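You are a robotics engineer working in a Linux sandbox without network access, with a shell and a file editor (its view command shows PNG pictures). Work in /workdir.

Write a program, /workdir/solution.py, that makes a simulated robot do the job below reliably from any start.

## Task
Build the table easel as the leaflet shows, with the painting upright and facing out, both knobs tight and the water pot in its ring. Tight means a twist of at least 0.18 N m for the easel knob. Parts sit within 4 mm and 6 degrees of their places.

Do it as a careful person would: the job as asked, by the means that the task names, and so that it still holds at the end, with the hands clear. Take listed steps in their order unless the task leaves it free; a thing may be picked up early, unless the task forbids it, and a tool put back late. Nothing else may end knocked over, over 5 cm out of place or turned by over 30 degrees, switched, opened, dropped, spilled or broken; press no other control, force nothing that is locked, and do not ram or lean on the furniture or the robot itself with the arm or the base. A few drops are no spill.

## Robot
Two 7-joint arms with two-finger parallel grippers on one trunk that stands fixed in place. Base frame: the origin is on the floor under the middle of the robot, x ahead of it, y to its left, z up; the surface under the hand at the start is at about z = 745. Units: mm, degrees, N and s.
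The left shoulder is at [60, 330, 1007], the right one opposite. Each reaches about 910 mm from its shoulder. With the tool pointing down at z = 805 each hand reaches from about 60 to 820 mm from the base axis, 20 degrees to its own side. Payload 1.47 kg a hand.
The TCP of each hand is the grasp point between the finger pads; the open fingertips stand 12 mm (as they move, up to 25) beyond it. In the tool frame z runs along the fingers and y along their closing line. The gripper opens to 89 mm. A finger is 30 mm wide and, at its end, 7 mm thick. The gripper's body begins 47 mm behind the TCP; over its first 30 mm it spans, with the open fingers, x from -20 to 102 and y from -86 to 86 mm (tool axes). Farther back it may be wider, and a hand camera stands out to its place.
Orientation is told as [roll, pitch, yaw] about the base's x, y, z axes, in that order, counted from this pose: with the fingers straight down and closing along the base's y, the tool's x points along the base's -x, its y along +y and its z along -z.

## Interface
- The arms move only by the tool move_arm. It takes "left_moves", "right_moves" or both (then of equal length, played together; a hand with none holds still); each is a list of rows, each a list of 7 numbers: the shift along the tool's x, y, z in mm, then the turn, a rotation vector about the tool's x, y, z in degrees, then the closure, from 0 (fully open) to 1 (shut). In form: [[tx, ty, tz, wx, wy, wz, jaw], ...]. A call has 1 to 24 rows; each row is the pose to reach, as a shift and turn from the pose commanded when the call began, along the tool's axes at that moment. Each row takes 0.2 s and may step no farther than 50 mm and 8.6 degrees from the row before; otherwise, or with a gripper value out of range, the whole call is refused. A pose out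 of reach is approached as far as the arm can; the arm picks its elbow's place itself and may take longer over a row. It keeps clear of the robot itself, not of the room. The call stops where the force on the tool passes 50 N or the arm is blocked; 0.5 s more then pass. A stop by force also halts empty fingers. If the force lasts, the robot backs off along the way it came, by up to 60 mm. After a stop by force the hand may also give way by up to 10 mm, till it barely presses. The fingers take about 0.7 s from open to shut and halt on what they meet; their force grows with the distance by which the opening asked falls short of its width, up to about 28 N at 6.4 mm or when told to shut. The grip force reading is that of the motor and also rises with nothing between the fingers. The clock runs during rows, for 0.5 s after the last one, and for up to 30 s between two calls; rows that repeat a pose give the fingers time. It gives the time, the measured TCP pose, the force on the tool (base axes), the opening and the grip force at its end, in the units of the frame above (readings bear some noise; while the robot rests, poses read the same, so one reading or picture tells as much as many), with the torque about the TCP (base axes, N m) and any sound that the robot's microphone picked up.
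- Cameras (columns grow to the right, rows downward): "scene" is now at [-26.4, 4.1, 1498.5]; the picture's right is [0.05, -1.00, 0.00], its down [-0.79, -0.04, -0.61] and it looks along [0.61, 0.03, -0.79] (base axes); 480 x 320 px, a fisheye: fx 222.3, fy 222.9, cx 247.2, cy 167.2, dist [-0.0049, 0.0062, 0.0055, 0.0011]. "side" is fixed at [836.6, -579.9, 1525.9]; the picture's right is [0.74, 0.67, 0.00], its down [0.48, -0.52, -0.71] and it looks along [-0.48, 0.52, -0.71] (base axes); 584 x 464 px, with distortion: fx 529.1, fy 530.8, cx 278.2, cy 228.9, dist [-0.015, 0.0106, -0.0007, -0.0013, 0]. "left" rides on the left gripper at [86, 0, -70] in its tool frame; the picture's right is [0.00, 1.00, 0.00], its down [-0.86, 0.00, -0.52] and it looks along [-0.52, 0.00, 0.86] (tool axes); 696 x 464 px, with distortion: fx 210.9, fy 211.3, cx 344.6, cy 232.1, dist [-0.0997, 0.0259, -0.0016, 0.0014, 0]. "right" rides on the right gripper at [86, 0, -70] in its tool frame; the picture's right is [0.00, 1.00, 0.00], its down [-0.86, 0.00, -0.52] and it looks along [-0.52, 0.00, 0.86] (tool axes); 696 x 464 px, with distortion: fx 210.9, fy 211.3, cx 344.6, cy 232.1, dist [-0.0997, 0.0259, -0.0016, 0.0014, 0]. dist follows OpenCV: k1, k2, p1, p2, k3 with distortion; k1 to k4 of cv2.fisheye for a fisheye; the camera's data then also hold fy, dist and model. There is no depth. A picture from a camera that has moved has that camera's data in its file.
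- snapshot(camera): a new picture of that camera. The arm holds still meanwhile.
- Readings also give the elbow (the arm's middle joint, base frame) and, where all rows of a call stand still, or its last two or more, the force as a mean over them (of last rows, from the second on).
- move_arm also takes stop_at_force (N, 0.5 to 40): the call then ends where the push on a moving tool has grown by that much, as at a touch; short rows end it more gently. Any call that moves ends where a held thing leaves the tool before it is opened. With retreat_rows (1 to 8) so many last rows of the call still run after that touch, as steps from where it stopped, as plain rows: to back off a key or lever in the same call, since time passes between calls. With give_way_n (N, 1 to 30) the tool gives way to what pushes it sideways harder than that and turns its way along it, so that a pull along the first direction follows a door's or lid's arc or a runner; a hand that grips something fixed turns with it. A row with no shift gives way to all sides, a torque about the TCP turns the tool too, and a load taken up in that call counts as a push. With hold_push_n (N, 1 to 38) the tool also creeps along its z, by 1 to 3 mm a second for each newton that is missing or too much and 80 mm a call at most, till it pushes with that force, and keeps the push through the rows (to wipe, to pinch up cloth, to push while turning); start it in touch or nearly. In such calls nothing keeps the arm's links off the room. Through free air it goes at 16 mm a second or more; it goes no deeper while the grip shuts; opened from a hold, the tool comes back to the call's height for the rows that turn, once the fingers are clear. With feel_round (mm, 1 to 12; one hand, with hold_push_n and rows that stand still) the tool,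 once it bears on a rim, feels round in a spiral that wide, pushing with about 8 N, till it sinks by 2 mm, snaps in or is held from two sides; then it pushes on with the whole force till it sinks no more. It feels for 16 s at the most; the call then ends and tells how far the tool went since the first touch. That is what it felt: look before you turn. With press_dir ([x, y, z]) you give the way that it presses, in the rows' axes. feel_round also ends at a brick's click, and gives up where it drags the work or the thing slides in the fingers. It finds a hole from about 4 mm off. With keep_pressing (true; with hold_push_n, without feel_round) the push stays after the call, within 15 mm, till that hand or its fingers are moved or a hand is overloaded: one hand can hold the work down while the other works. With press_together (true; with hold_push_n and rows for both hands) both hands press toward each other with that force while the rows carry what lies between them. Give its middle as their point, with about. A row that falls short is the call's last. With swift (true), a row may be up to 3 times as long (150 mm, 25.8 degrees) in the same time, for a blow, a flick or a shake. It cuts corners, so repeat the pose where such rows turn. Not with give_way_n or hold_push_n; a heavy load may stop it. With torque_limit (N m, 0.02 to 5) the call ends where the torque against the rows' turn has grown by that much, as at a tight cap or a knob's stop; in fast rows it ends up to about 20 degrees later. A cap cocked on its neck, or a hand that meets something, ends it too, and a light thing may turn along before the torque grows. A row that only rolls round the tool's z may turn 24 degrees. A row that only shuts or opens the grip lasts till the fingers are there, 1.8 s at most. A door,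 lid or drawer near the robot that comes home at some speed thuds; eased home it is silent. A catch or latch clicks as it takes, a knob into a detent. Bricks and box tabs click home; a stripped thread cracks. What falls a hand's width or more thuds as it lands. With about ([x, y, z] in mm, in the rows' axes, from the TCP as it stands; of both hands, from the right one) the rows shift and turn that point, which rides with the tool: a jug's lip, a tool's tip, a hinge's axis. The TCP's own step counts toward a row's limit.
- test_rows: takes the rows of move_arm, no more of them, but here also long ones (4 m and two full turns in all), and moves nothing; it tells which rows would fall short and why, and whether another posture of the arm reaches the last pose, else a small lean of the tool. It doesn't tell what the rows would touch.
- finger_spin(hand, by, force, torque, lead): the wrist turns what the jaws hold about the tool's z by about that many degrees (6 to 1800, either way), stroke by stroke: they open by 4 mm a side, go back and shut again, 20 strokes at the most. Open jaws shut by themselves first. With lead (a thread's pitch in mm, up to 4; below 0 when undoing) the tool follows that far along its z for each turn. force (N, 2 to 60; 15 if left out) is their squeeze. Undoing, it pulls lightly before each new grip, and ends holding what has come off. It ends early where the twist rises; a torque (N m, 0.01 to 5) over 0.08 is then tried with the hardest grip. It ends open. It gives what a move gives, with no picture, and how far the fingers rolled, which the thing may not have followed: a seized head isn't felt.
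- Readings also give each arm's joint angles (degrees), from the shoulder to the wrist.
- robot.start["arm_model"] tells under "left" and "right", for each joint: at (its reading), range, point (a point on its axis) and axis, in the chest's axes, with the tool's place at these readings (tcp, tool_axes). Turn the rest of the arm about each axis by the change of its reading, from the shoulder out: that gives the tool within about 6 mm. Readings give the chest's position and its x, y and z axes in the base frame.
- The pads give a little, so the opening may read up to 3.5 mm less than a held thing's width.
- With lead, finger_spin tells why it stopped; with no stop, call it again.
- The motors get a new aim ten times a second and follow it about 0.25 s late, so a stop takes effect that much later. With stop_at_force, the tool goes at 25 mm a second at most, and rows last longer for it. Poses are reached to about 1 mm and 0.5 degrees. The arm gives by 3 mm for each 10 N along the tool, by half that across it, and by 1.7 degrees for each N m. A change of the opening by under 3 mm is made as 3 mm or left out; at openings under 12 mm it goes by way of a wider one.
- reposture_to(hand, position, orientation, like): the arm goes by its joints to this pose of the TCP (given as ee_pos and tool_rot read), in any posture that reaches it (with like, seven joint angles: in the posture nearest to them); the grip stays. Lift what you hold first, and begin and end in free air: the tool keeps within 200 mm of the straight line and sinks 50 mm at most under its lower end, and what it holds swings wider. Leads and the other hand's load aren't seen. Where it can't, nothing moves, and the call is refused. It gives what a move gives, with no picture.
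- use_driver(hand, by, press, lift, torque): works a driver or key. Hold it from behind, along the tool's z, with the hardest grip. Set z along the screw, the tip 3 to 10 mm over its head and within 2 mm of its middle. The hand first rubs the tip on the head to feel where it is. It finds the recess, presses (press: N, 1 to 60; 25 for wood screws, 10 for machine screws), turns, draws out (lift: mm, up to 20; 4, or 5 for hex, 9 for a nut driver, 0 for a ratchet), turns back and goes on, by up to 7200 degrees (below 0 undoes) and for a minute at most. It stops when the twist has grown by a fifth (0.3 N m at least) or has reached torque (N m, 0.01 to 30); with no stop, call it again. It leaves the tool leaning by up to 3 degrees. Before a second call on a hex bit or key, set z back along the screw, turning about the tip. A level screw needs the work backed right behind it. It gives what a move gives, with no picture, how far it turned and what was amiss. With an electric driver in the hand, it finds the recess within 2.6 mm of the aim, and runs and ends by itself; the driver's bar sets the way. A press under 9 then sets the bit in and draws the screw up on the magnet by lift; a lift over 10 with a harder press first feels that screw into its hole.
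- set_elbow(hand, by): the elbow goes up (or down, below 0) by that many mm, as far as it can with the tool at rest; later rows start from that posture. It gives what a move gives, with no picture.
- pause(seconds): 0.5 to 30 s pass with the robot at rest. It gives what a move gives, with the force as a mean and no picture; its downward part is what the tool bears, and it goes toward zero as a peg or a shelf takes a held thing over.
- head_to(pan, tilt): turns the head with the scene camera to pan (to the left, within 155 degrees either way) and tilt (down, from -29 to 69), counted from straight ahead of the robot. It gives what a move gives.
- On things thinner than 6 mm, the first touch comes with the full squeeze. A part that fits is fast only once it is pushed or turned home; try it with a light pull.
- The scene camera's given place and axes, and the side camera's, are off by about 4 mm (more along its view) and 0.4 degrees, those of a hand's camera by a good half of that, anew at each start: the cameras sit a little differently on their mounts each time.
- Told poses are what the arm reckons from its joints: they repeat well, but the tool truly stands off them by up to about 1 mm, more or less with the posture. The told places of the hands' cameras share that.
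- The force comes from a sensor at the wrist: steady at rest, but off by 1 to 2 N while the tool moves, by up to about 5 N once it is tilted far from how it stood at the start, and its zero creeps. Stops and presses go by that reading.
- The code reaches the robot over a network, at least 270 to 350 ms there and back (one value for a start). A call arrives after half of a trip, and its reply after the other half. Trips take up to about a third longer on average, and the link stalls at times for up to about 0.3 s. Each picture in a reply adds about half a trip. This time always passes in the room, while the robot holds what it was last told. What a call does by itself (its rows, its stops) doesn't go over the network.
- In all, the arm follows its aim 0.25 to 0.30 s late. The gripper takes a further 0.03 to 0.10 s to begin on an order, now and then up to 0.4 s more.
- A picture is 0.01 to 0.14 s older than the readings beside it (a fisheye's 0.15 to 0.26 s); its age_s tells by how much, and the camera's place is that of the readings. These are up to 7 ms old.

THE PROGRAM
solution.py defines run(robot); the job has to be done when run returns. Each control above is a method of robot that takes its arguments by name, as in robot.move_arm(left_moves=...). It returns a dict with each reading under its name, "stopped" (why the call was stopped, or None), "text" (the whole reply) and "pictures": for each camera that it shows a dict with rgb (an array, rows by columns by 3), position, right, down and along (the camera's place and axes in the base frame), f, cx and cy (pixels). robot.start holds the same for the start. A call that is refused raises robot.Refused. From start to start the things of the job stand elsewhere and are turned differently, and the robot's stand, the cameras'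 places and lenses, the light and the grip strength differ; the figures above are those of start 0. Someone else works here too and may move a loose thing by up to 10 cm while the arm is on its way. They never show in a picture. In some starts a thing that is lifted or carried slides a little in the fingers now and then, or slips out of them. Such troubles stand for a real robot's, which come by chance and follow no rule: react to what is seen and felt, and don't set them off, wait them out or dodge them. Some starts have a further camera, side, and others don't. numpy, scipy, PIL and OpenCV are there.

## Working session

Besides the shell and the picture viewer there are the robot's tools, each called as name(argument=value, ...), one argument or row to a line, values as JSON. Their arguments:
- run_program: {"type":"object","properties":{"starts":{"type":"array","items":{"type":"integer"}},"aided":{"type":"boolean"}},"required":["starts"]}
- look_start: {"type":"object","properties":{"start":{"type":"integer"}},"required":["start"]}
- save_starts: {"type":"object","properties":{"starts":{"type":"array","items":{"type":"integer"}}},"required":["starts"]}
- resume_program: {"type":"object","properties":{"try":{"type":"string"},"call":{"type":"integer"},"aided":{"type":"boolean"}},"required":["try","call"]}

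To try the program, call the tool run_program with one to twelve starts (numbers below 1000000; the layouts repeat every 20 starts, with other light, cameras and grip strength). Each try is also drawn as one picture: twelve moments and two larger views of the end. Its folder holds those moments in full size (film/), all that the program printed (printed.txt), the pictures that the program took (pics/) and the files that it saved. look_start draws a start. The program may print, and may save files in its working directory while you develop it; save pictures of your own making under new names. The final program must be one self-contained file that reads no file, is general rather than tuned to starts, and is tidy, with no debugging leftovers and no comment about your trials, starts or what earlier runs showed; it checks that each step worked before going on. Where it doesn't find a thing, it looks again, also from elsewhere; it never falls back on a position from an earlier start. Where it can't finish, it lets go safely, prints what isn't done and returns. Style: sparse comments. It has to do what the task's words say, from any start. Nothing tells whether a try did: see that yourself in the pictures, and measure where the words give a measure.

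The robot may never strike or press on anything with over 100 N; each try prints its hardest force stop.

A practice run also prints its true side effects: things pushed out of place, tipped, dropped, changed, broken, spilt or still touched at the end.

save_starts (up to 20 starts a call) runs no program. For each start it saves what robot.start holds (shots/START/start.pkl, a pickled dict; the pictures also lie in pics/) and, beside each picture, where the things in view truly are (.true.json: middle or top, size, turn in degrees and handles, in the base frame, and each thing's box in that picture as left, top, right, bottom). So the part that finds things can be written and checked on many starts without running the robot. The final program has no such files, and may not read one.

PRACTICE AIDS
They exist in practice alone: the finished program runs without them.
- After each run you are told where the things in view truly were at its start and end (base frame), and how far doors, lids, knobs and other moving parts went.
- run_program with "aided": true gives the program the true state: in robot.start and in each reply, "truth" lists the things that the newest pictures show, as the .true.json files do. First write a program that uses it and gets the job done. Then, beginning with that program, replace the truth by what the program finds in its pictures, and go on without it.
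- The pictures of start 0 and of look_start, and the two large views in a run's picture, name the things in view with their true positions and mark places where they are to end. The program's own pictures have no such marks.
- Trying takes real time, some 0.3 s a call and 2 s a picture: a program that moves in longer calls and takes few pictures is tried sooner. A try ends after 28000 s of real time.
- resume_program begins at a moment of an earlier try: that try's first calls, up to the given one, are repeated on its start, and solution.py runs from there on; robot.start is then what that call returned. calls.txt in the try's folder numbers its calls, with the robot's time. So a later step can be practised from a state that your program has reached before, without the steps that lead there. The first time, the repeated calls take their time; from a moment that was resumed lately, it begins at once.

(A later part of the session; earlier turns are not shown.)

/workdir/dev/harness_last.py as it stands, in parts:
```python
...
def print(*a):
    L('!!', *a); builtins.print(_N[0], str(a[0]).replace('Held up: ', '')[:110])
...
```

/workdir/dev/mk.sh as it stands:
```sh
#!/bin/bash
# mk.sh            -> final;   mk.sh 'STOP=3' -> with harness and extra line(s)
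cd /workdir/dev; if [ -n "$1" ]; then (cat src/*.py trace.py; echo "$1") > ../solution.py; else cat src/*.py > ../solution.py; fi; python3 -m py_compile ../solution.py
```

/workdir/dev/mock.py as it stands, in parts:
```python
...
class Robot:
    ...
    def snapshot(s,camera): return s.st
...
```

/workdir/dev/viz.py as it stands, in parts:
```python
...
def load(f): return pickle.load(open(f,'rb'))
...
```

View /workdir/runs/033_start201/film.png

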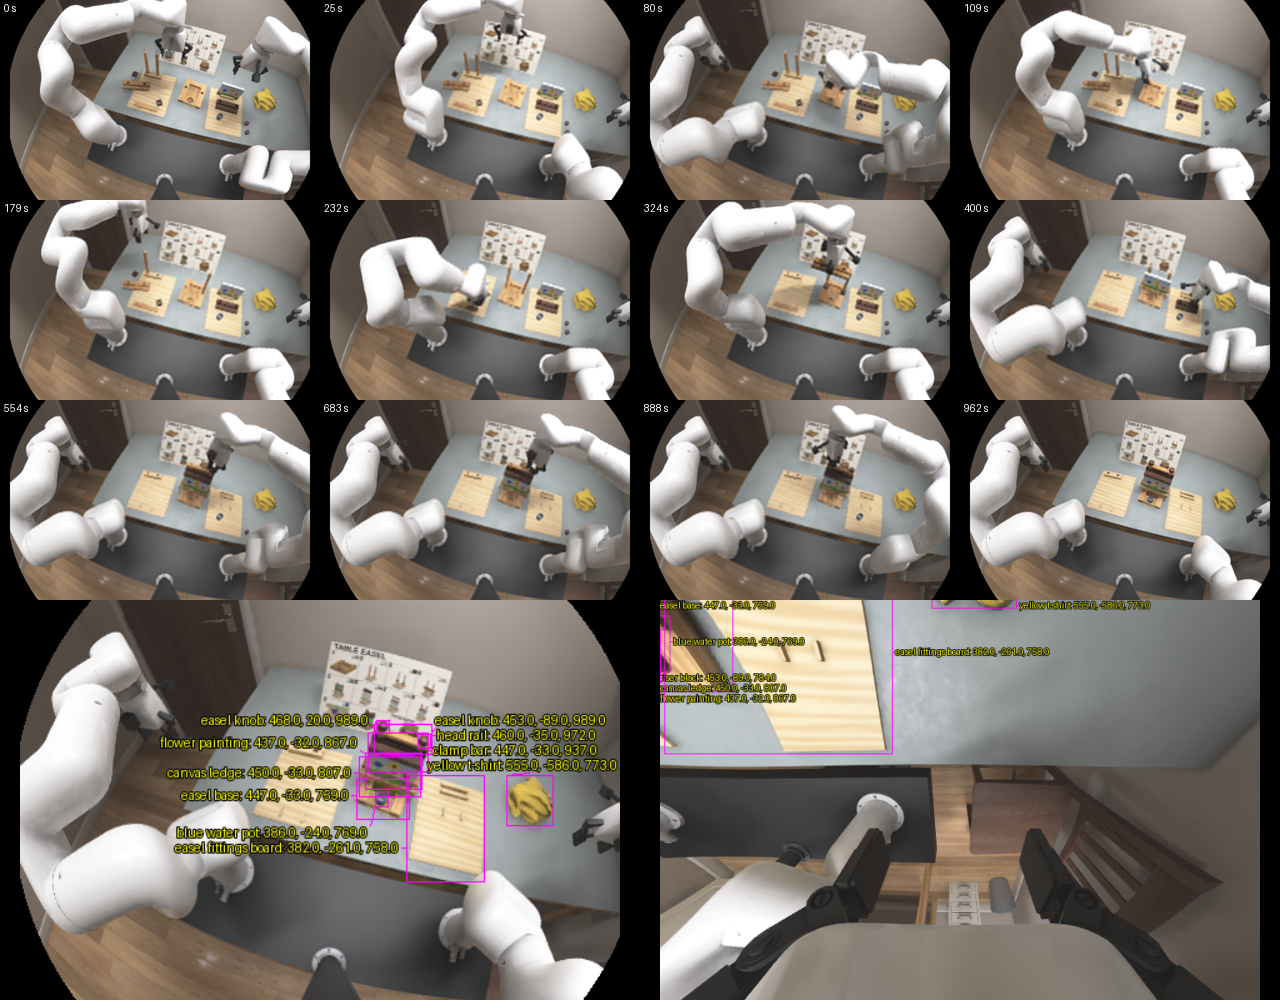

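```bash
cd /workdir/dev; ./mk.sh; cp ../solution.py final_v3.py; awk 'length>120' ../solution.py | wc -l; wc -l ../solution.py; grep -n "open(\|pickle\|truth\|print(\|import " ../solution.py; grep -n "#" ../solution.py
```

```text
0
1901 ../solution.py
2:import collections
3:import contextlib
4:import functools
5:import itertools
7:import cv2
8:import numpy as np
9:from scipy.optimize import least_squares
10:from scipy.spatial import KDTree
11:from scipy.spatial.transform import Rotation
1642:            print(f"Held up: {reason}.")
1846:                    print(f"A knob is tightened with {felt:.2f} N m.")
1896:        print("The easel is built.")
1899:        print(f"Stopped, as {trouble}. Not in place: {', '.join(missing)}.")
17:# ---------------------------------------------------------------- geometry (4 x 4 poses, mm, degrees)
132:# ---------------------------------------------------------------- shapes
288:# ---------------------------------------------------------------- pictures and edge fitting
487:# ---------------------------------------------------------------- the kit (origins on the underside, front is -y)
583:# ---------------------------------------------------------------- finding things on the table
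851:# ---------------------------------------------------------------- the arms
1072:# ---------------------------------------------------------------- the table and the ways across it
1364:# ---------------------------------------------------------------- picking up and setting down
1616:# ---------------------------------------------------------------- the leaflet's steps
1842:            # Fingers that slip on a seated knob still tighten it in a brisk stroke.
```

run_program(
  starts=[300,301,308,309,310,311,312,313],
)

```text
start 300: the program ran to its end; ended at 1247 s after 592 calls; force stops 0; side effects: none; picture: runs/034_start300/film.png
truly, at the start (base frame, mm): easel base middle [444.0, -14.0, 759.0], turned 176.0 degrees; easel upright middle [525.0, 290.0, 872.0], turned -90.0 degrees; riser block middle [524.0, 339.0, 764.0], turned -116.0 degrees; easel upright middle [525.0, 220.0, 872.0], turned -90.0 degrees; riser block middle [500.0, 144.0, 764.0], turned -39.0 degrees; canvas ledge middle [408.0, 276.0, 765.0], turned -180.0 degrees; flower painting middle [520.0, -260.0, 813.0], turned -90.0 degrees; clamp bar middle [403.0, -378.0, 767.0], turned 86.0 degrees; head rail middle [290.0, 221.0, 766.0], turned -90.0 degrees; blue water pot middle [367.0, -207.0, 771.0], turned 101.0 degrees; easel knob middle [489.0, -377.0, 765.0], turned -10.0 degrees; easel knob middle [272.0, -422.0, 757.0], turned -166.0 degrees; easel parts board middle [410.0, 220.0, 761.0], turned -90.0 degrees; easel fittings board middle [410.0, -260.0, 758.0], turned -90.0 degrees; easel leaflet middle [706.0, -83.0, 878.0], turned -82.0 degrees
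truly, at the end (base frame, mm): easel base middle [444.0, -14.0, 759.0], turned 175.0 degrees; easel upright middle [498.0, -32.0, 870.0], turned -6.0 degrees; easel upright middle [389.0, -24.0, 870.0], turned -5.0 degrees; riser block middle [389.0, -23.0, 784.0], turned -5.0 degrees; canvas ledge middle [444.0, -18.0, 807.0], turned 175.0 degrees; flower painting middle [445.0, -4.0, 867.0], turned 175.0 degrees; clamp bar middle [444.0, -14.0, 937.0], turned 175.0 degrees; head rail middle [444.0, -27.0, 972.0], turned -5.0 degrees; blue water pot middle [449.0, 47.0, 769.0], turned -121.0 degrees; easel knob middle [389.0, -24.0, 989.0], turned -66.0 degrees; easel knob middle [498.0, -32.0, 989.0], turned 147.0 degrees; yellow t-shirt middle [555.0, -586.0, 773.0], its own corners (two of the hem, then the upper outer ends) [[492.0, -568.0, 747.0], [521.0, -655.0, 747.0], [551.0, -682.0, 746.0], [511.0, -504.0, 746.0]], the middle of its top edge [655.0, -607.0, 747.0], 20% lying open; easel fittings board middle [410.0, -260.0, 758.0], turned -90.0 degrees
Held up: the upright slipped out of the fingers.
Held up: the riser sticks on the upright.
Held up: the riser sticks on the upright.
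A knob is tightened with 0.27 N m.
A knob is tightened with 0.30 N m.
Held up: the water pot slipped out of the fingers.
The easel is built.

start 301: the program ran to its end; ended at 1152 s after 597 calls; force stops 0; side effects: none; picture: runs/034_start301/film.png
truly, at the start (base frame, mm): easel base middle [447.0, -33.0, 759.0], turned -98.0 degrees; easel upright middle [508.0, 286.0, 872.0], turned -91.0 degrees; riser block middle [493.0, 381.0, 756.0], turned -97.0 degrees; easel upright middle [507.0, 216.0, 872.0], turned -91.0 degrees; riser block middle [319.0, 151.0, 764.0], turned 123.0 degrees; canvas ledge middle [398.0, 332.0, 765.0], turned -82.0 degrees; flower painting middle [492.0, -262.0, 813.0], turned -91.0 degrees; clamp bar middle [402.0, -261.0, 773.0], turned -91.0 degrees; head rail middle [272.0, 220.0, 766.0], turned -91.0 degrees; blue water pot middle [322.0, -217.0, 771.0], turned 143.0 degrees; easel knob middle [272.0, -421.0, 757.0], turned 152.0 degrees; easel knob middle [331.0, -416.0, 757.0], turned -159.0 degrees; easel fittings board middle [382.0, -261.0, 758.0], turned -91.0 degrees; easel parts board middle [392.0, 218.0, 761.0], turned -91.0 degrees
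truly, at the end (base frame, mm): easel base middle [446.0, -32.0, 759.0], turned -99.0 degrees; easel upright middle [468.0, 21.0, 870.0], turned 169.0 degrees; riser block middle [468.0, 21.0, 784.0], turned 172.0 degrees; easel upright middle [451.0, -88.0, 870.0], turned 81.0 degrees; riser block middle [451.0, -88.0, 784.0], turned -8.0 degrees; canvas ledge middle [449.0, -32.0, 807.0], turned -99.0 degrees; flower painting middle [437.0, -29.0, 867.0], turned -100.0 degrees; clamp bar middle [446.0, -31.0, 937.0], turned -99.0 degrees; head rail middle [459.0, -34.0, 972.0], turned -98.0 degrees; blue water pot middle [385.0, -22.0, 769.0], turned -143.0 degrees; easel knob middle [468.0, 21.0, 989.0], turned -109.0 degrees; easel knob middle [451.0, -88.0, 989.0], turned -37.0 degrees; yellow t-shirt middle [555.0, -586.0, 773.0], its own corners (two of the hem, then the upper outer ends) [[492.0, -568.0, 747.0], [521.0, -655.0, 747.0], [551.0, -682.0, 746.0], [511.0, -504.0, 746.0]], the middle of its top edge [655.0, -607.0, 747.0], 20% lying open; easel fittings board middle [382.0, -261.0, 758.0], turned -91.0 degrees
A knob is tightened with 0.21 N m.
Held up: the fingers missed the knob.
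A knob is tightened with 0.21 N m.
Held up: the water pot slipped out of the fingers.
The easel is built.

start 308: the program ran to its end; ended at 1084 s after 537 calls; force stops 0; side effects: none; picture: runs/034_start308/film.png
truly, at the start (base frame, mm): easel base middle [399.0, -72.0, 759.0], turned 103.0 degrees; easel upright middle [575.0, 240.0, 872.0], turned -90.0 degrees; riser block middle [565.0, 300.0, 761.0], turned 76.0 degrees; easel upright middle [575.0, 170.0, 872.0], turned -90.0 degrees; riser block middle [388.0, 115.0, 764.0], turned 99.0 degrees; canvas ledge middle [419.0, 240.0, 765.0], turned -82.0 degrees; flower painting middle [570.0, -310.0, 813.0], turned -90.0 degrees; clamp bar middle [481.0, -310.0, 773.0], turned -90.0 degrees; head rail middle [340.0, 170.0, 766.0], turned -90.0 degrees; blue water pot middle [374.0, -256.0, 771.0], turned -170.0 degrees; easel knob middle [291.0, -338.0, 757.0], turned 11.0 degrees; easel knob middle [513.0, -459.0, 757.0], turned 61.0 degrees; easel parts board middle [460.0, 170.0, 761.0], turned -90.0 degrees; easel leaflet middle [778.0, 35.0, 878.0], turned -91.0 degrees; easel fittings board middle [460.0, -310.0, 758.0], turned -90.0 degrees
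truly, at the end (base frame, mm): easel base middle [399.0, -72.0, 759.0], turned 103.0 degrees; easel upright middle [373.0, -21.0, 870.0], turned 102.0 degrees; riser block middle [373.0, -21.0, 784.0], turned -77.0 degrees; easel upright middle [398.0, -128.0, 870.0], turned 102.0 degrees; riser block middle [398.0, -128.0, 784.0], turned 13.0 degrees; canvas ledge middle [396.0, -72.0, 807.0], turned 103.0 degrees; flower painting middle [409.0, -70.0, 867.0], turned 103.0 degrees; clamp bar middle [399.0, -72.0, 937.0], turned 103.0 degrees; head rail middle [385.0, -74.0, 972.0], turned -77.0 degrees; blue water pot middle [459.0, -58.0, 769.0], turned -65.0 degrees; easel knob middle [398.0, -128.0, 989.0], turned -81.0 degrees; easel knob middle [373.0, -21.0, 989.0], turned -108.0 degrees; easel fittings board middle [460.0, -309.0, 758.0], turned -90.0 degrees
A knob is tightened with 0.29 N m.
A knob is tightened with 0.25 N m.
The easel is built.

start 309: the program ran to its end; ended at 1163 s after 587 calls; force stops 0; side effects: none; picture: runs/034_start309/film.png
truly, at the start (base frame, mm): easel base middle [483.0, 73.0, 759.0], turned -95.0 degrees; easel upright middle [575.0, 390.0, 872.0], turned -90.0 degrees; riser block middle [488.0, 484.0, 756.0], turned -107.0 degrees; easel upright middle [575.0, 320.0, 872.0], turned -90.0 degrees; riser block middle [513.0, 271.0, 764.0], turned 8.0 degrees; canvas ledge middle [423.0, 348.0, 765.0], turned 87.0 degrees; flower painting middle [570.0, -160.0, 813.0], turned -90.0 degrees; clamp bar middle [508.0, -230.0, 772.0], turned 92.0 degrees; head rail middle [340.0, 320.0, 766.0], turned -90.0 degrees; blue water pot middle [485.0, -92.0, 771.0], turned 51.0 degrees;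 easel knob middle [392.0, -304.0, 757.0], turned -106.0 degrees; easel knob middle [638.0, -281.0, 757.0], turned -137.0 degrees; easel parts board middle [460.0, 320.0, 761.0], turned -90.0 degrees; easel fittings board middle [460.0, -160.0, 758.0], turned -90.0 degrees; easel leaflet middle [759.0, 130.0, 878.0], turned -84.0 degrees
truly, at the end (base frame, mm): easel base middle [483.0, 74.0, 759.0], turned -95.0 degrees; easel upright middle [502.0, 127.0, 870.0], turned 84.0 degrees; riser block middle [501.0, 127.0, 784.0], turned 174.0 degrees; easel upright middle [493.0, 18.0, 870.0], turned 85.0 degrees; riser block middle [493.0, 17.0, 784.0], turned 175.0 degrees; canvas ledge middle [487.0, 73.0, 807.0], turned -94.0 degrees; flower painting middle [476.0, 75.0, 867.0], turned -95.0 degrees; clamp bar middle [484.0, 73.0, 937.0], turned -95.0 degrees; head rail middle [497.0, 72.0, 972.0], turned -94.0 degrees; blue water pot middle [423.0, 79.0, 769.0], turned -108.0 degrees; easel knob middle [502.0, 127.0, 989.0], turned 18.0 degrees; easel knob middle [493.0, 18.0, 989.0], turned 5.0 degrees; easel parts board middle [460.0, 320.0, 761.0], turned -90.0 degrees
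Held up: the riser slipped out of the fingers.
Held up: the clamp bar slipped out of the fingers.
Held up: the head rail slipped out of the fingers.
Held up: the fingers missed the knob.
A knob is tightened with 0.27 N m.
A knob is tightened with 0.26 N m.
The easel is built.

start 310: the program ran to its end; ended at 2217 s after 1007 calls; force stops 0; side effects: none; picture: runs/034_start310/film.png
truly, at the start (base frame, mm): easel base middle [428.0, 86.0, 759.0], turned 119.0 degrees; easel upright middle [532.0, 405.0, 872.0], turned -94.0 degrees; riser block middle [465.0, 474.0, 760.0], turned 83.0 degrees; easel upright middle [527.0, 336.0, 872.0], turned -94.0 degrees; riser block middle [512.0, 283.0, 764.0], turned -7.0 degrees; canvas ledge middle [374.0, 347.0, 765.0], turned -94.0 degrees; flower painting middle [520.0, -160.0, 813.0], turned -90.0 degrees; clamp bar middle [431.0, -160.0, 773.0], turned -90.0 degrees; head rail middle [293.0, 353.0, 766.0], turned -94.0 degrees; blue water pot middle [355.0, -137.0, 771.0], turned 48.0 degrees; easel knob middle [377.0, -310.0, 757.0], turned 68.0 degrees; easel knob middle [221.0, -243.0, 757.0], turned -89.0 degrees; easel fittings board middle [410.0, -160.0, 758.0], turned -90.0 degrees; easel parts board middle [412.0, 344.0, 761.0], turned -94.0 degrees; easel leaflet middle [736.0, 160.0, 878.0], turned -86.0 degrees
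truly, at the end (base frame, mm): easel base middle [443.0, 100.0, 839.0], turned -151.0 degrees; easel upright middle [332.0, 67.0, 884.0], turned 39.0 degrees; riser block middle [410.0, 100.0, 892.0], turned 39.0 degrees; easel upright middle [341.0, 71.0, 775.0], turned 29.0 degrees; riser block middle [419.0, 105.0, 782.0], turned -64.0 degrees; canvas ledge middle [397.0, 85.0, 836.0], turned -154.0 degrees; flower painting middle [343.0, 48.0, 821.0], turned -156.0 degrees; clamp bar middle [270.0, 25.0, 821.0], turned -148.0 degrees; head rail middle [243.0, 29.0, 820.0], turned -157.0 degrees; blue water pot middle [443.0, 25.0, 762.0], turned 59.0 degrees; easel knob middle [232.0, 24.0, 764.0], turned 103.0 degrees; easel knob middle [223.0, 19.0, 873.0], turned 117.0 degrees; easel parts board middle [412.0, 344.0, 761.0], turned -94.0 degrees; yellow t-shirt middle [555.0, -486.0, 773.0], its own corners (two of the hem, then the upper outer ends) [[492.0, -468.0, 747.0], [521.0, -555.0, 747.0], [551.0, -582.0, 746.0], [511.0, -404.0, 746.0]], the middle of its top edge [655.0, -507.0, 747.0], 20% lying open
A knob is tightened with 0.27 N m.
Held up: the knob slipped out of the fingers.
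Held up: the knob has moved.
Held up: the fingers missed the knob.
Held up: the knob has moved.
Held up: the fingers missed the knob.
Held up: the fingers missed the knob.
Held up: the fingers missed the knob.
Held up: the fingers missed the knob.
Held up: the knob has moved.
Held up: the knob has moved.
A knob is tightened with 0.26 N m.
Held up: the water pot slipped out of the fingers.
Held up: the water pot is no longer where it was.
Held up: no water pot is to be seen.
Held up: the water pot is no longer where it was.
Held up: no water pot is to be seen.
Held up: the water pot is no longer where it was.
Held up: no water pot is to be seen.
Held up: no water pot is to be seen.
Held up: no water pot is to be seen.
Held up: no water pot is to be seen.
Held up: no water pot is to be seen.
Held up: no water pot is to be seen.
Held up: no water pot is to be seen.
Held up: no water pot is to be seen.
Held up: no water pot is to be seen.
Held up: no water pot is to be seen.
Held up: no water pot is to be seen.
Stopped, as no water pot is to be seen. Not in place: water pot.

start 311: the program ran to its end; ended at 1053 s after 523 calls; force stops 0; side effects: none; picture: runs/034_start311/film.png
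truly, at the start (base frame, mm): easel base middle [452.0, 68.0, 759.0], turned -86.0 degrees; easel upright middle [571.0, 403.0, 872.0], turned -89.0 degrees; riser block middle [463.0, 386.0, 764.0], turned 124.0 degrees; easel upright middle [572.0, 333.0, 872.0], turned -89.0 degrees; riser block middle [503.0, 312.0, 764.0], turned -89.0 degrees; canvas ledge middle [465.0, 470.0, 763.0], turned 13.0 degrees; flower painting middle [570.0, -160.0, 813.0], turned -90.0 degrees; clamp bar middle [465.0, -213.0, 772.0], turned 5.0 degrees; head rail middle [337.0, 327.0, 766.0], turned -89.0 degrees; blue water pot middle [408.0, -105.0, 771.0], turned -95.0 degrees; easel knob middle [435.0, -316.0, 757.0], turned -41.0 degrees; easel knob middle [609.0, -235.0, 765.0], turned 128.0 degrees; easel parts board middle [457.0, 330.0, 761.0], turned -89.0 degrees; easel fittings board middle [460.0, -160.0, 758.0], turned -90.0 degrees; easel leaflet middle [761.0, 170.0, 878.0], turned -79.0 degrees; yellow t-shirt middle [605.0, -486.0, 773.0], its own corners (two of the hem, then the upper outer ends) [[542.0, -468.0, 747.0], [571.0, -555.0, 747.0], [601.0, -582.0, 746.0], [561.0, -403.0, 746.0]], the middle of its top edge [705.0, -507.0, 747.0], 20% lying open
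truly, at the end (base frame, mm): easel base middle [452.0, 68.0, 759.0], turned -86.0 degrees; easel upright middle [463.0, 124.0, 870.0], turned -87.0 degrees; riser block middle [462.0, 124.0, 784.0], turned -176.0 degrees; easel upright middle [470.0, 15.0, 870.0], turned 93.0 degrees; riser block middle [470.0, 14.0, 784.0], turned -86.0 degrees; canvas ledge middle [456.0, 69.0, 807.0], turned -86.0 degrees; flower painting middle [444.0, 67.0, 867.0], turned -86.0 degrees; clamp bar middle [453.0, 68.0, 937.0], turned -86.0 degrees; head rail middle [466.0, 69.0, 972.0], turned 95.0 degrees; blue water pot middle [392.0, 64.0, 769.0], turned 90.0 degrees; easel knob middle [463.0, 124.0, 989.0], turned 177.0 degrees; easel knob middle [470.0, 15.0, 989.0], turned -65.0 degrees; easel parts board middle [457.0, 330.0, 761.0], turned -89.0 degrees
Held up: the fingers missed the riser.
A knob is tightened with 0.26 N m.
A knob is tightened with 0.32 N m.
The easel is built.

start 312: the program ran to its end; ended at 1326 s after 648 calls; force stops 0; side effects: none; picture: runs/034_start312/film.png
truly, at the start (base frame, mm): easel base middle [509.0, 68.0, 759.0], turned -78.0 degrees; easel upright middle [625.0, 390.0, 872.0], turned -90.0 degrees; riser block middle [560.0, 470.0, 756.0], turned -8.0 degrees; easel upright middle [625.0, 320.0, 872.0], turned -90.0 degrees; riser block middle [617.0, 243.0, 764.0], turned 1.0 degrees; canvas ledge middle [472.0, 320.0, 765.0], turned -90.0 degrees; flower painting middle [620.0, -160.0, 813.0], turned -90.0 degrees; clamp bar middle [528.0, -287.0, 766.0], turned -65.0 degrees; head rail middle [390.0, 320.0, 766.0], turned -90.0 degrees; blue water pot middle [539.0, -155.0, 771.0],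 turned 107.0 degrees; easel knob middle [370.0, -234.0, 765.0], turned 177.0 degrees; easel knob middle [425.0, -240.0, 765.0], turned -90.0 degrees; easel fittings board middle [510.0, -160.0, 758.0], turned -90.0 degrees; easel parts board middle [510.0, 320.0, 761.0], turned -90.0 degrees
truly, at the end (base frame, mm): easel base middle [508.0, 68.0, 759.0], turned -79.0 degrees; easel upright middle [512.0, 124.0, 870.0], turned 101.0 degrees; riser block middle [511.0, 124.0, 784.0], turned -169.0 degrees; easel upright middle [533.0, 17.0, 870.0], turned -78.0 degrees; riser block middle [533.0, 16.0, 784.0], turned 11.0 degrees; canvas ledge middle [512.0, 68.0, 807.0], turned -79.0 degrees; flower painting middle [500.0, 66.0, 867.0], turned -79.0 degrees; clamp bar middle [509.0, 68.0, 937.0], turned -79.0 degrees; head rail middle [523.0, 72.0, 972.0], turned 102.0 degrees; blue water pot middle [448.0, 56.0, 769.0], turned -165.0 degrees; easel knob middle [512.0, 125.0, 989.0], turned -150.0 degrees; easel knob middle [534.0, 17.0, 989.0], turned -10.0 degrees
Held up: the ledge slipped out of the fingers.
Held up: the head rail slipped out of the fingers.
A knob is tightened with 0.24 N m.
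A knob is tightened with 0.26 N m.
Held up: the water pot slipped out of the fingers.
Held up: the water pot has moved.
The easel is built.

start 313: the program ran to its end; ended at 1090 s after 554 calls; force stops 0; side effects: none; picture: runs/034_start313/film.png
truly, at the start (base frame, mm): easel base middle [494.0, 87.0, 759.0], turned -102.0 degrees; easel upright middle [545.0, 449.0, 872.0], turned -79.0 degrees; riser block middle [367.0, 480.0, 761.0], turned -150.0 degrees; easel upright middle [558.0, 381.0, 872.0], turned -79.0 degrees; riser block middle [518.0, 313.0, 764.0], turned 63.0 degrees; canvas ledge middle [408.0, 350.0, 765.0], turned -79.0 degrees; flower painting middle [560.0, -166.0, 813.0], turned -89.0 degrees; clamp bar middle [440.0, -256.0, 770.0], turned -127.0 degrees; head rail middle [328.0, 334.0, 766.0], turned -79.0 degrees; blue water pot middle [364.0, -101.0, 771.0], turned -89.0 degrees; easel knob middle [640.0, -187.0, 757.0], turned 43.0 degrees; easel knob middle [331.0, -258.0, 765.0], turned -75.0 degrees; easel fittings board middle [450.0, -169.0, 758.0], turned -89.0 degrees; easel parts board middle [446.0, 358.0, 761.0], turned -79.0 degrees
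truly, at the end (base frame, mm): easel base middle [495.0, 87.0, 759.0], turned -102.0 degrees; easel upright middle [519.0, 138.0, 870.0], turned -103.0 degrees; riser block middle [519.0, 138.0, 784.0], turned -102.0 degrees; easel upright middle [497.0, 31.0, 870.0], turned 77.0 degrees; riser block middle [497.0, 31.0, 784.0], turned -12.0 degrees; canvas ledge middle [498.0, 87.0, 807.0], turned -102.0 degrees; flower painting middle [487.0, 89.0, 867.0], turned -102.0 degrees; clamp bar middle [495.0, 87.0, 937.0], turned -102.0 degrees; head rail middle [509.0, 85.0, 972.0], turned 78.0 degrees; blue water pot middle [434.0, 100.0, 769.0], turned 114.0 degrees; easel knob middle [497.0, 31.0, 989.0], turned -167.0 degrees; easel knob middle [519.0, 138.0, 989.0], turned 34.0 degrees; easel parts board middle [446.0, 358.0, 761.0], turned -79.0 degrees
A knob is tightened with 0.23 N m.
A knob is tightened with 0.23 N m.
The easel is built.
```

View /workdir/runs/034_start310/film.png

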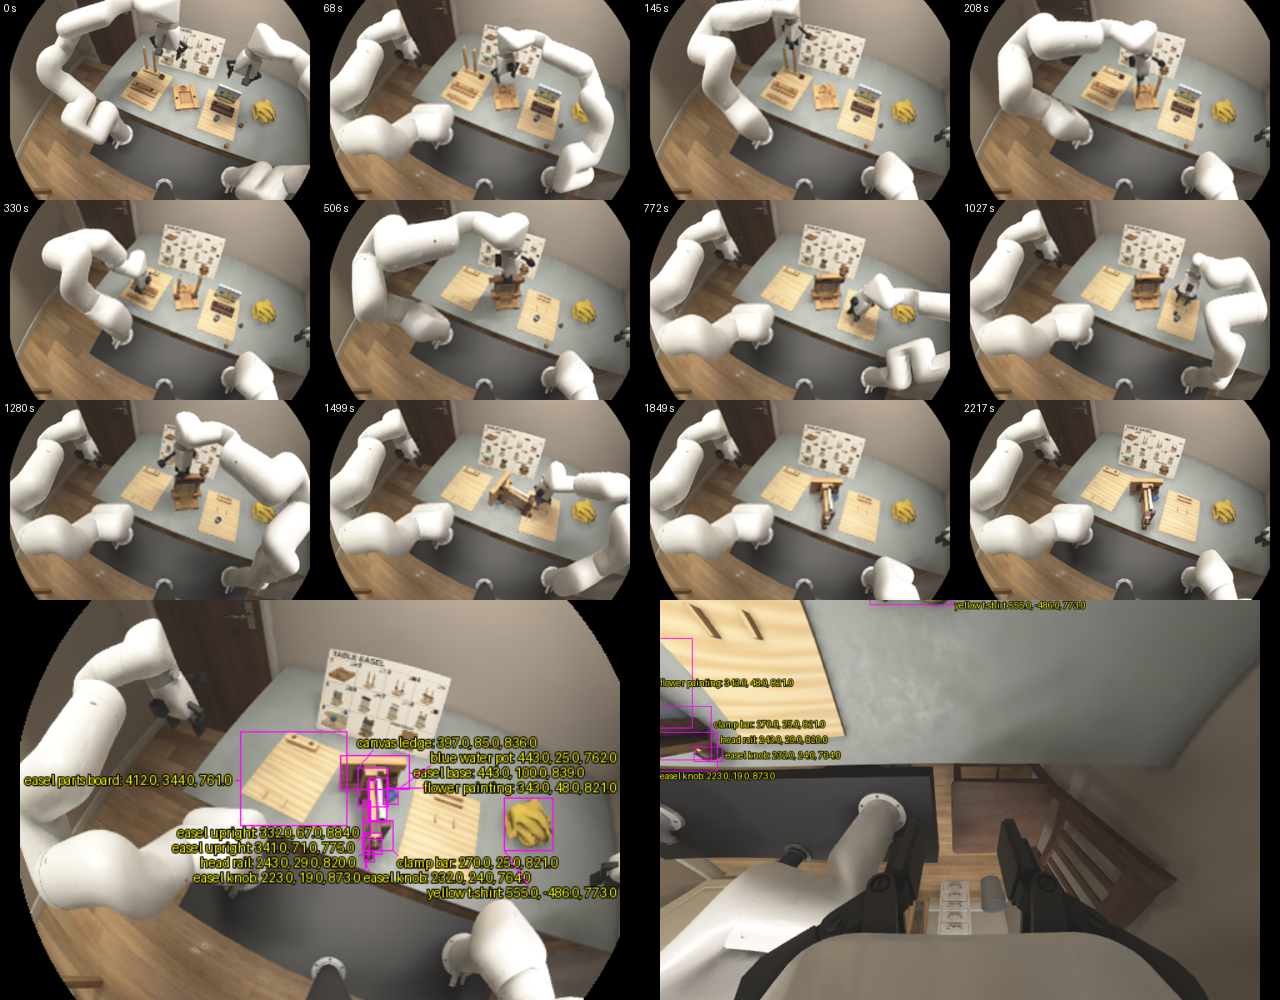

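```bash
cd /workdir/runs/034_start310; ls; ls film; ls pics | wc -l; ls pics | tail -5; cat printed.txt | head -40; sed -n 1,3p calls.txt; cat pics/$(ls pics | grep json | sed -n 50p) | head -c 1500
```

```text
calls.txt
film
film.png
pics
printed.txt
solution.py
00_0s.png
01_68s.png
02_145s.png
03_208s.png
04_330s.png
05_506s.png
06_772s.png
07_1027s.png
08_1280s.png
09_1499s.png
10_1849s.png
11_2217s.png
636
995_left.png
997_left.json
997_left.png
999_left.json
999_left.png
A knob is tightened with 0.27 N m.
Held up: the knob slipped out of the fingers.
Held up: the knob has moved.
Held up: the fingers missed the knob.
Held up: the knob has moved.
Held up: the fingers missed the knob.
Held up: the fingers missed the knob.
Held up: the fingers missed the knob.
Held up: the fingers missed the knob.
Held up: the knob has moved.
Held up: the knob has moved.
A knob is tightened with 0.26 N m.
Held up: the water pot slipped out of the fingers.
Held up: the water pot is no longer where it was.
Held up: no water pot is to be seen.
Held up: the water pot is no longer where it was.
Held up: no water pot is to be seen.
Held up: the water pot is no longer where it was.
Held up: no water pot is to be seen.
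Held up: no water pot is to be seen.
Held up: no water pot is to be seen.
Held up: no water pot is to be seen.
Held up: no water pot is to be seen.
Held up: no water pot is to be seen.
Held up: no water pot is to be seen.
Held up: no water pot is to be seen.
Held up: no water pot is to be seen.
Held up: no water pot is to be seen.
Held up: no water pot is to be seen.
Stopped, as no water pot is to be seen. Not in place: water pot.
1 5.5 s move_arm
2 7.1 s move_arm
3 8.7 s set_elbow
{"position": [711.3, 14.4, 1116.4], "right": [-0.0007, -1.0, 0.0007], "down": [-0.8555, 0.001, 0.5177], "along": [-0.5177, -0.0003, -0.8555], "f": 210.9, "cx": 344.6, "cy": 232.1, "fy": 211.3, "dist": [-0.0997, 0.0259, -0.0016, 0.0014, 0], "model": "radial", "age_s": 0.048}
```

```bash
cd /workdir/runs/034_start310; awk '$2>1370 && $2<1560' calls.txt | awk '{printf "%s:%s:%s  ", $1,$2,substr($4,1,4)}'; echo; python3 - <<'E'
import json,glob,re,cv2,numpy as np
fs=sorted(glob.glob('pics/*.json'),key=lambda f:int(re.findall(r'\d+',f)[0]))
calls={int(l.split()[0]):float(l.split()[1]) for l in open('calls.txt')}
ims=[]
for f in fs:
    n=int(re.findall(r'\d+',f)[0])
    if n in calls and 1380<calls[n]<1560:
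        j=json.load(open(f)); print(f,calls[n],j['position'],j['along'],j['right'])
E
```

```text
631:1370.1:move  632:1371.7:move  633:1373.4:move  634:1375.0:move  635:1376.7:move  636:1378.3:move  637:1379.9:move  638:1381.7:move  639:1383.0:move  640:1384.5:move  641:1384.8:snap  642:1386.8:move  643:1387.1:snap  644:1396.4:move  645:1401.0:repo  646:1406.2:move  647:1406.6:snap  648:1408.4:move  649:1408.7:snap  650:1417.0:move  651:1417.3:snap  652:1418.8:move  653:1421.8:move  654:1423.5:move  655:1423.8:snap  656:1425.9:move  657:1426.3:snap  658:1429.3:move  659:1430.7:paus  660:1437.5:move  661:1439.1:move  662:1439.4:snap  663:1441.2:move  664:1441.5:snap  665:1443.3:move  666:1443.6:snap  667:1467.8:move  668:1472.0:repo  669:1477.2:move  670:1477.6:snap  671:1479.8:move  672:1483.0:move  673:1484.6:move  674:1484.9:snap  675:1487.0:move  676:1487.3:snap  677:1494.8:move  678:1495.1:snap  679:1499.2:move  680:1501.7:move  681:1503.1:move  682:1505.5:move  683:1506.9:move  684:1510.8:move  685:1512.1:move  686:1513.4:move  687:1514.8:move  688:1520.5:move  689:1521.8:move  690:1523.2:move  691:1524.7:move  692:1530.0:move  693:1532.2:set_  694:1538.0:move  695:1540.1:move  696:1540.5:snap  697:1542.3:move  698:1542.6:snap  699:1555.8:move  700:1557.9:move  701:1558.2:snap  
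pics/697_right.json 1542.3 [449.0, 67.4, 1112.7] [-0.3514, 0.3812, -0.8551] [-0.7344, -0.6787, -0.0009]
pics/699_right.json 1555.8 [509.6, 100.7, 1112.8] [-0.3459, 0.3867, -0.8549] [-0.7382, -0.6747, -0.0064]
```

```bash
cd /workdir/runs/034_start310; python3 - <<'E'
import json,glob,re,cv2,numpy as np
fs=sorted(glob.glob('pics/*.json'),key=lambda f:int(re.findall(r'\d+',f)[0]))
calls={int(l.split()[0]):float(l.split()[1]) for l in open('calls.txt')}
ims=[]
for f in fs:
    n=int(re.findall(r'\d+',f)[0])
    if 636<n<705:
        j=json.load(open(f)); print(f,calls[n],j['position'],j['along'],j['right'])
        im=cv2.resize(cv2.imread(f[:-4]+'png'),None,fx=.6,fy=.6,interpolation=cv2.INTER_AREA); cv2.putText(im,str(n),(5,20),0,.7,(0,0,255),2); ims.append(im)
while len(ims)%4: ims.append(ims[0]*0)
cv2.imwrite('/workdir/pics/a.png',np.vstack([np.hstack(ims[i:i+4]) for i in range(0,len(ims),4)]))
E
```

```text
pics/697_right.json 1542.3 [449.0, 67.4, 1112.7] [-0.3514, 0.3812, -0.8551] [-0.7344, -0.6787, -0.0009]
pics/699_right.json 1555.8 [509.6, 100.7, 1112.8] [-0.3459, 0.3867, -0.8549] [-0.7382, -0.6747, -0.0064]
pics/703_left.json 1561.2 [450.8, -161.1, 1007.5] [-0.4991, -0.137, -0.8556] [0.2668, -0.9637, -0.0012]
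```

View /workdir/pics/a.png

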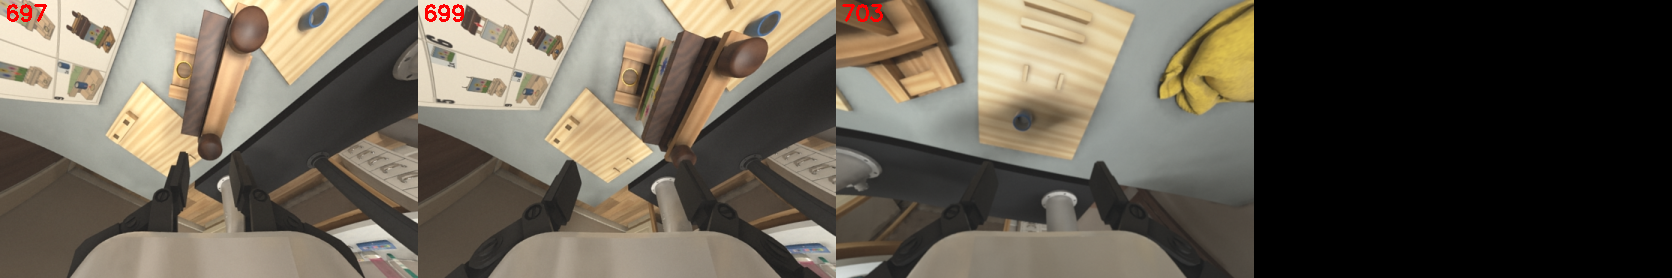

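```bash
cd /workdir/runs/034_start310; python3 - <<'E'
import json,glob,re,cv2,numpy as np
fs=sorted(glob.glob('pics/*.json'),key=lambda f:int(re.findall(r'\d+',f)[0]))
ims=[]
for f in fs:
    n=int(re.findall(r'\d+',f)[0])
    if 703<=n and len(ims)<16:
        j=json.load(open(f)); print(f,j['position'],j['along'],j['right'])
        im=cv2.resize(cv2.imread(f[:-4]+'png'),None,fx=.6,fy=.6,interpolation=cv2.INTER_AREA); cv2.putText(im,str(n),(5,20),0,.7,(0,0,255),2); ims.append(im)
while len(ims)%4: ims.append(ims[0]*0)
cv2.imwrite('/workdir/pics/a.png',np.vstack([np.hstack(ims[i:i+4]) for i in range(0,len(ims),4)]))
E
```

```text
pics/703_left.json [450.8, -161.1, 1007.5] [-0.4991, -0.137, -0.8556] [0.2668, -0.9637, -0.0012]
pics/705_left.json [396.1, -72.6, 1008.9] [-0.4989, -0.1371, -0.8557] [0.2663, -0.9639, -0.0008]
pics/707_left.json [485.2, -127.6, 886.7] [-0.8187, -0.1228, -0.561] [0.1507, -0.9886, -0.0033]
pics/712_left.json [454.1, -116.4, 829.0] [-0.7942, -0.2352, -0.5603] [0.2862, -0.9582, -0.0034]
pics/714_left.json [454.0, -116.5, 878.4] [-0.7941, -0.2352, -0.5605] [0.2864, -0.9581, -0.0037]
pics/719_left.json [441.9, -73.0, 1078.0] [0.3202, 0.4041, -0.8569] [-0.7824, 0.6229, 0.0013]
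pics/721_left.json [474.5, -172.1, 1008.2] [0.3197, 0.405, -0.8567] [-0.7829, 0.6222, 0.0019]
pics/723_left.json [381.8, -126.1, 1004.1] [0.32, 0.4037, -0.8571] [-0.7825, 0.6227, 0.0012]
pics/727_right.json [495.5, -22.8, 928.3] [0.1153, -0.3979, -0.9102] [0.9673, 0.2534, 0.0118]
pics/731_right.json [493.6, -3.0, 857.1] [0.1351, -0.4921, -0.8601] [0.9652, 0.2617, 0.0018]
pics/733_right.json [493.6, -3.5, 907.6] [0.1349, -0.4915, -0.8604] [0.9652, 0.2616, 0.0018]
pics/735_right.json [549.5, -159.9, 909.2] [-0.4528, 0.2565, -0.8539] [-0.4943, -0.8693, 0.0011]
pics/754_left.json [441.2, -135.7, 1006.9] [0.4953, 0.1346, -0.8583] [-0.2583, 0.9661, 0.0025]
pics/756_left.json [343.7, -174.9, 1006.5] [0.5015, 0.1371, -0.8542] [-0.2586, 0.966, 0.0031]
pics/759_left.json [431.3, 374.9, 1115.7] [-0.5162, 0.0002, -0.8564] [-0.0025, -1.0, 0.0012]
pics/761_left.json [561.0, 414.6, 1117.1] [-0.516, 0.0011, -0.8566] [-0.0029, -1.0, 0.0005]
```

View /workdir/pics/a.png

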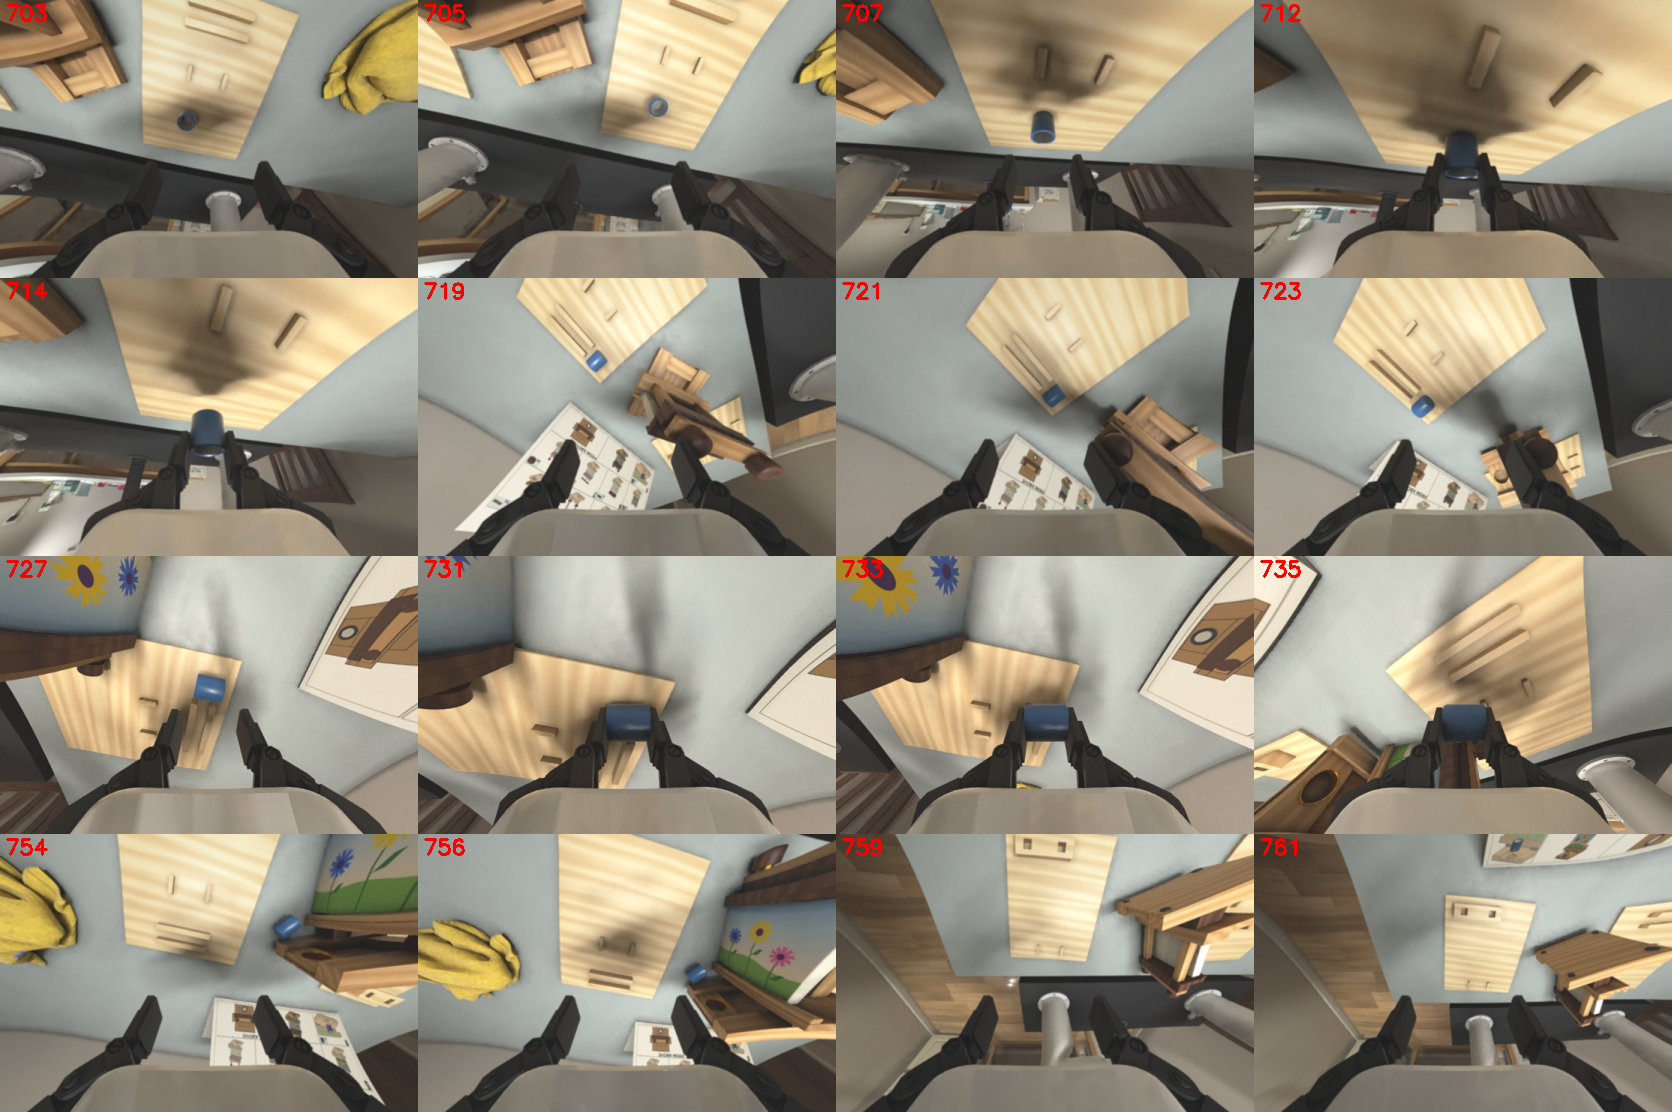

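```bash
cd /workdir; cat > solution.py <<'E'
import cv2, numpy as np
def run(robot):
    def show(tag, r):
        print(tag, r['t'], r['stopped'], *[(h, r[h+'_ee_pos'], r[h+'_tool_rot'], r[h+'_joint angles'], r[h+'_elbow']) for h in ('left','right')])
        p = robot.snapshot(camera='scene')['pictures']['scene']; cv2.imwrite(tag + '.png', p['rgb'][..., ::-1])
    r = robot.start; show('a', r)
    r = robot.reposture_to(hand='left', position=r['left_ee_pos'], orientation=r['left_tool_rot'], like=[-30, -40, -10, 135, -5, 85, -30]); print(r['text'][:300]); show('b', r)
E
```

```text
(no output)
```

resume_program(
  try="034_start310",
  call=667,
)

```text
start 310: the program ran to its end; ended at 1474 s after 3 calls; force stops 0; side effects: none; picture: runs/035_start310/film.png
truly, at the start (base frame, mm): easel base middle [428.0, 86.0, 759.0], turned 119.0 degrees; easel upright middle [532.0, 405.0, 872.0], turned -94.0 degrees; riser block middle [465.0, 474.0, 760.0], turned 83.0 degrees; easel upright middle [527.0, 336.0, 872.0], turned -94.0 degrees; riser block middle [512.0, 283.0, 764.0], turned -7.0 degrees; canvas ledge middle [374.0, 347.0, 765.0], turned -94.0 degrees; flower painting middle [520.0, -160.0, 813.0], turned -90.0 degrees; clamp bar middle [431.0, -160.0, 773.0], turned -90.0 degrees; head rail middle [293.0, 353.0, 766.0], turned -94.0 degrees; blue water pot middle [355.0, -137.0, 771.0], turned 48.0 degrees; easel knob middle [377.0, -310.0, 757.0], turned 68.0 degrees; easel knob middle [221.0, -243.0, 757.0], turned -89.0 degrees; easel fittings board middle [410.0, -160.0, 758.0], turned -90.0 degrees; easel parts board middle [412.0, 344.0, 761.0], turned -94.0 degrees; easel leaflet middle [736.0, 160.0,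 878.0], turned -86.0 degrees
truly, at the end (base frame, mm): easel base middle [416.0, 130.0, 837.0], turned -95.0 degrees; easel upright middle [379.0, 22.0, 887.0], turned 107.0 degrees; riser block middle [397.0, 105.0, 890.0], turned 107.0 degrees; easel upright middle [380.0, 26.0, 778.0], turned 86.0 degrees; riser block middle [398.0, 110.0, 780.0], turned -10.0 degrees; canvas ledge middle [402.0, 81.0, 835.0], turned -96.0 degrees; flower painting middle [401.0, 15.0, 820.0], turned 99.0 degrees; clamp bar middle [377.0, -55.0, 829.0], turned -92.0 degrees; head rail middle [358.0, -75.0, 828.0], turned -108.0 degrees; blue water pot middle [512.0, -85.0, 770.0], turned 92.0 degrees; easel knob middle [355.0, -90.0, 773.0], turned 163.0 degrees; easel knob middle [355.0, -95.0, 883.0], turned 169.0 degrees; easel parts board middle [412.0, 344.0, 761.0], turned -94.0 degrees; yellow t-shirt middle [555.0, -486.0, 773.0], its own corners (two of the hem, then the upper outer ends) [[492.0, -468.0, 747.0], [521.0, -555.0, 747.0], [551.0, -582.0, 746.0], [511.0, -404.0, 746.0]], the middle of its top edge [655.0, -507.0, 747.0], 20% lying open
a 1467.8 None ('left', [252.0, 530.7, 1061.9], [0.1, 0.3, 179.9], [-153.7, 63.5, 140.5, 132.2, -35.6, 102.0, -2.6], [-144.1, 467.9, 1174.0]) ('right', [253.6, -529.4, 1060.8], [-0.1, 0.1, -179.6], [-25.8, -41.3, -13.8, 135.5, -9.0, 85.0, -35.9], [-84.9, -274.1, 1260.9])
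t: 1473.3
left_ee_pos: [251.8, 530.9, 1061.9]
left_tool_rot: [0.1, 0.1, 179.7]
left_wrist_force: [-0.3, -0.5, 0.1]
left_moment: [0.07, -0.05, 0.01]
left_width: 88.8
left_grip_force: 0.2
left_joint angles: [-25.7, -41.3, -14.2, 135.2, -9.2, 85.3, -35.9]
left_elbow: [-86.0, 273.9, 1261.2]
right_ee_pos
b 1473.3 None ('left', [251.8, 530.9, 1061.9], [0.1, 0.1, 179.7], [-25.7, -41.3, -14.2, 135.2, -9.2, 85.3, -35.9], [-86.0, 273.9, 1261.2]) ('right', [253.6, -529.3, 1060.8], [-0.1, 0.1, -179.6], [-25.8, -41.3, -13.8, 135.5, -9.0, 85.0, -35.9], [-84.9, -274.1, 1260.9])
```

```bash
cd /workdir; cp dev/final_v3.py solution.py; cd runs/035_start310; ls . film; python3 -c "
import cv2,numpy as np
cv2.imwrite('/workdir/pics/a.png',cv2.resize(np.hstack([cv2.imread('a.png'),cv2.imread('b.png')]),None,fx=1.6,fy=1.6))"
```

```text
.:
a.png
b.png
calls.txt
film
film.png
pics
printed.txt
solution.py

film:
00_0s.png
01_41s.png
02_112s.png
03_185s.png
04_266s.png
05_368s.png
06_563s.png
07_772s.png
08_969s.png
09_1154s.png
10_1422s.png
11_1474s.png
```

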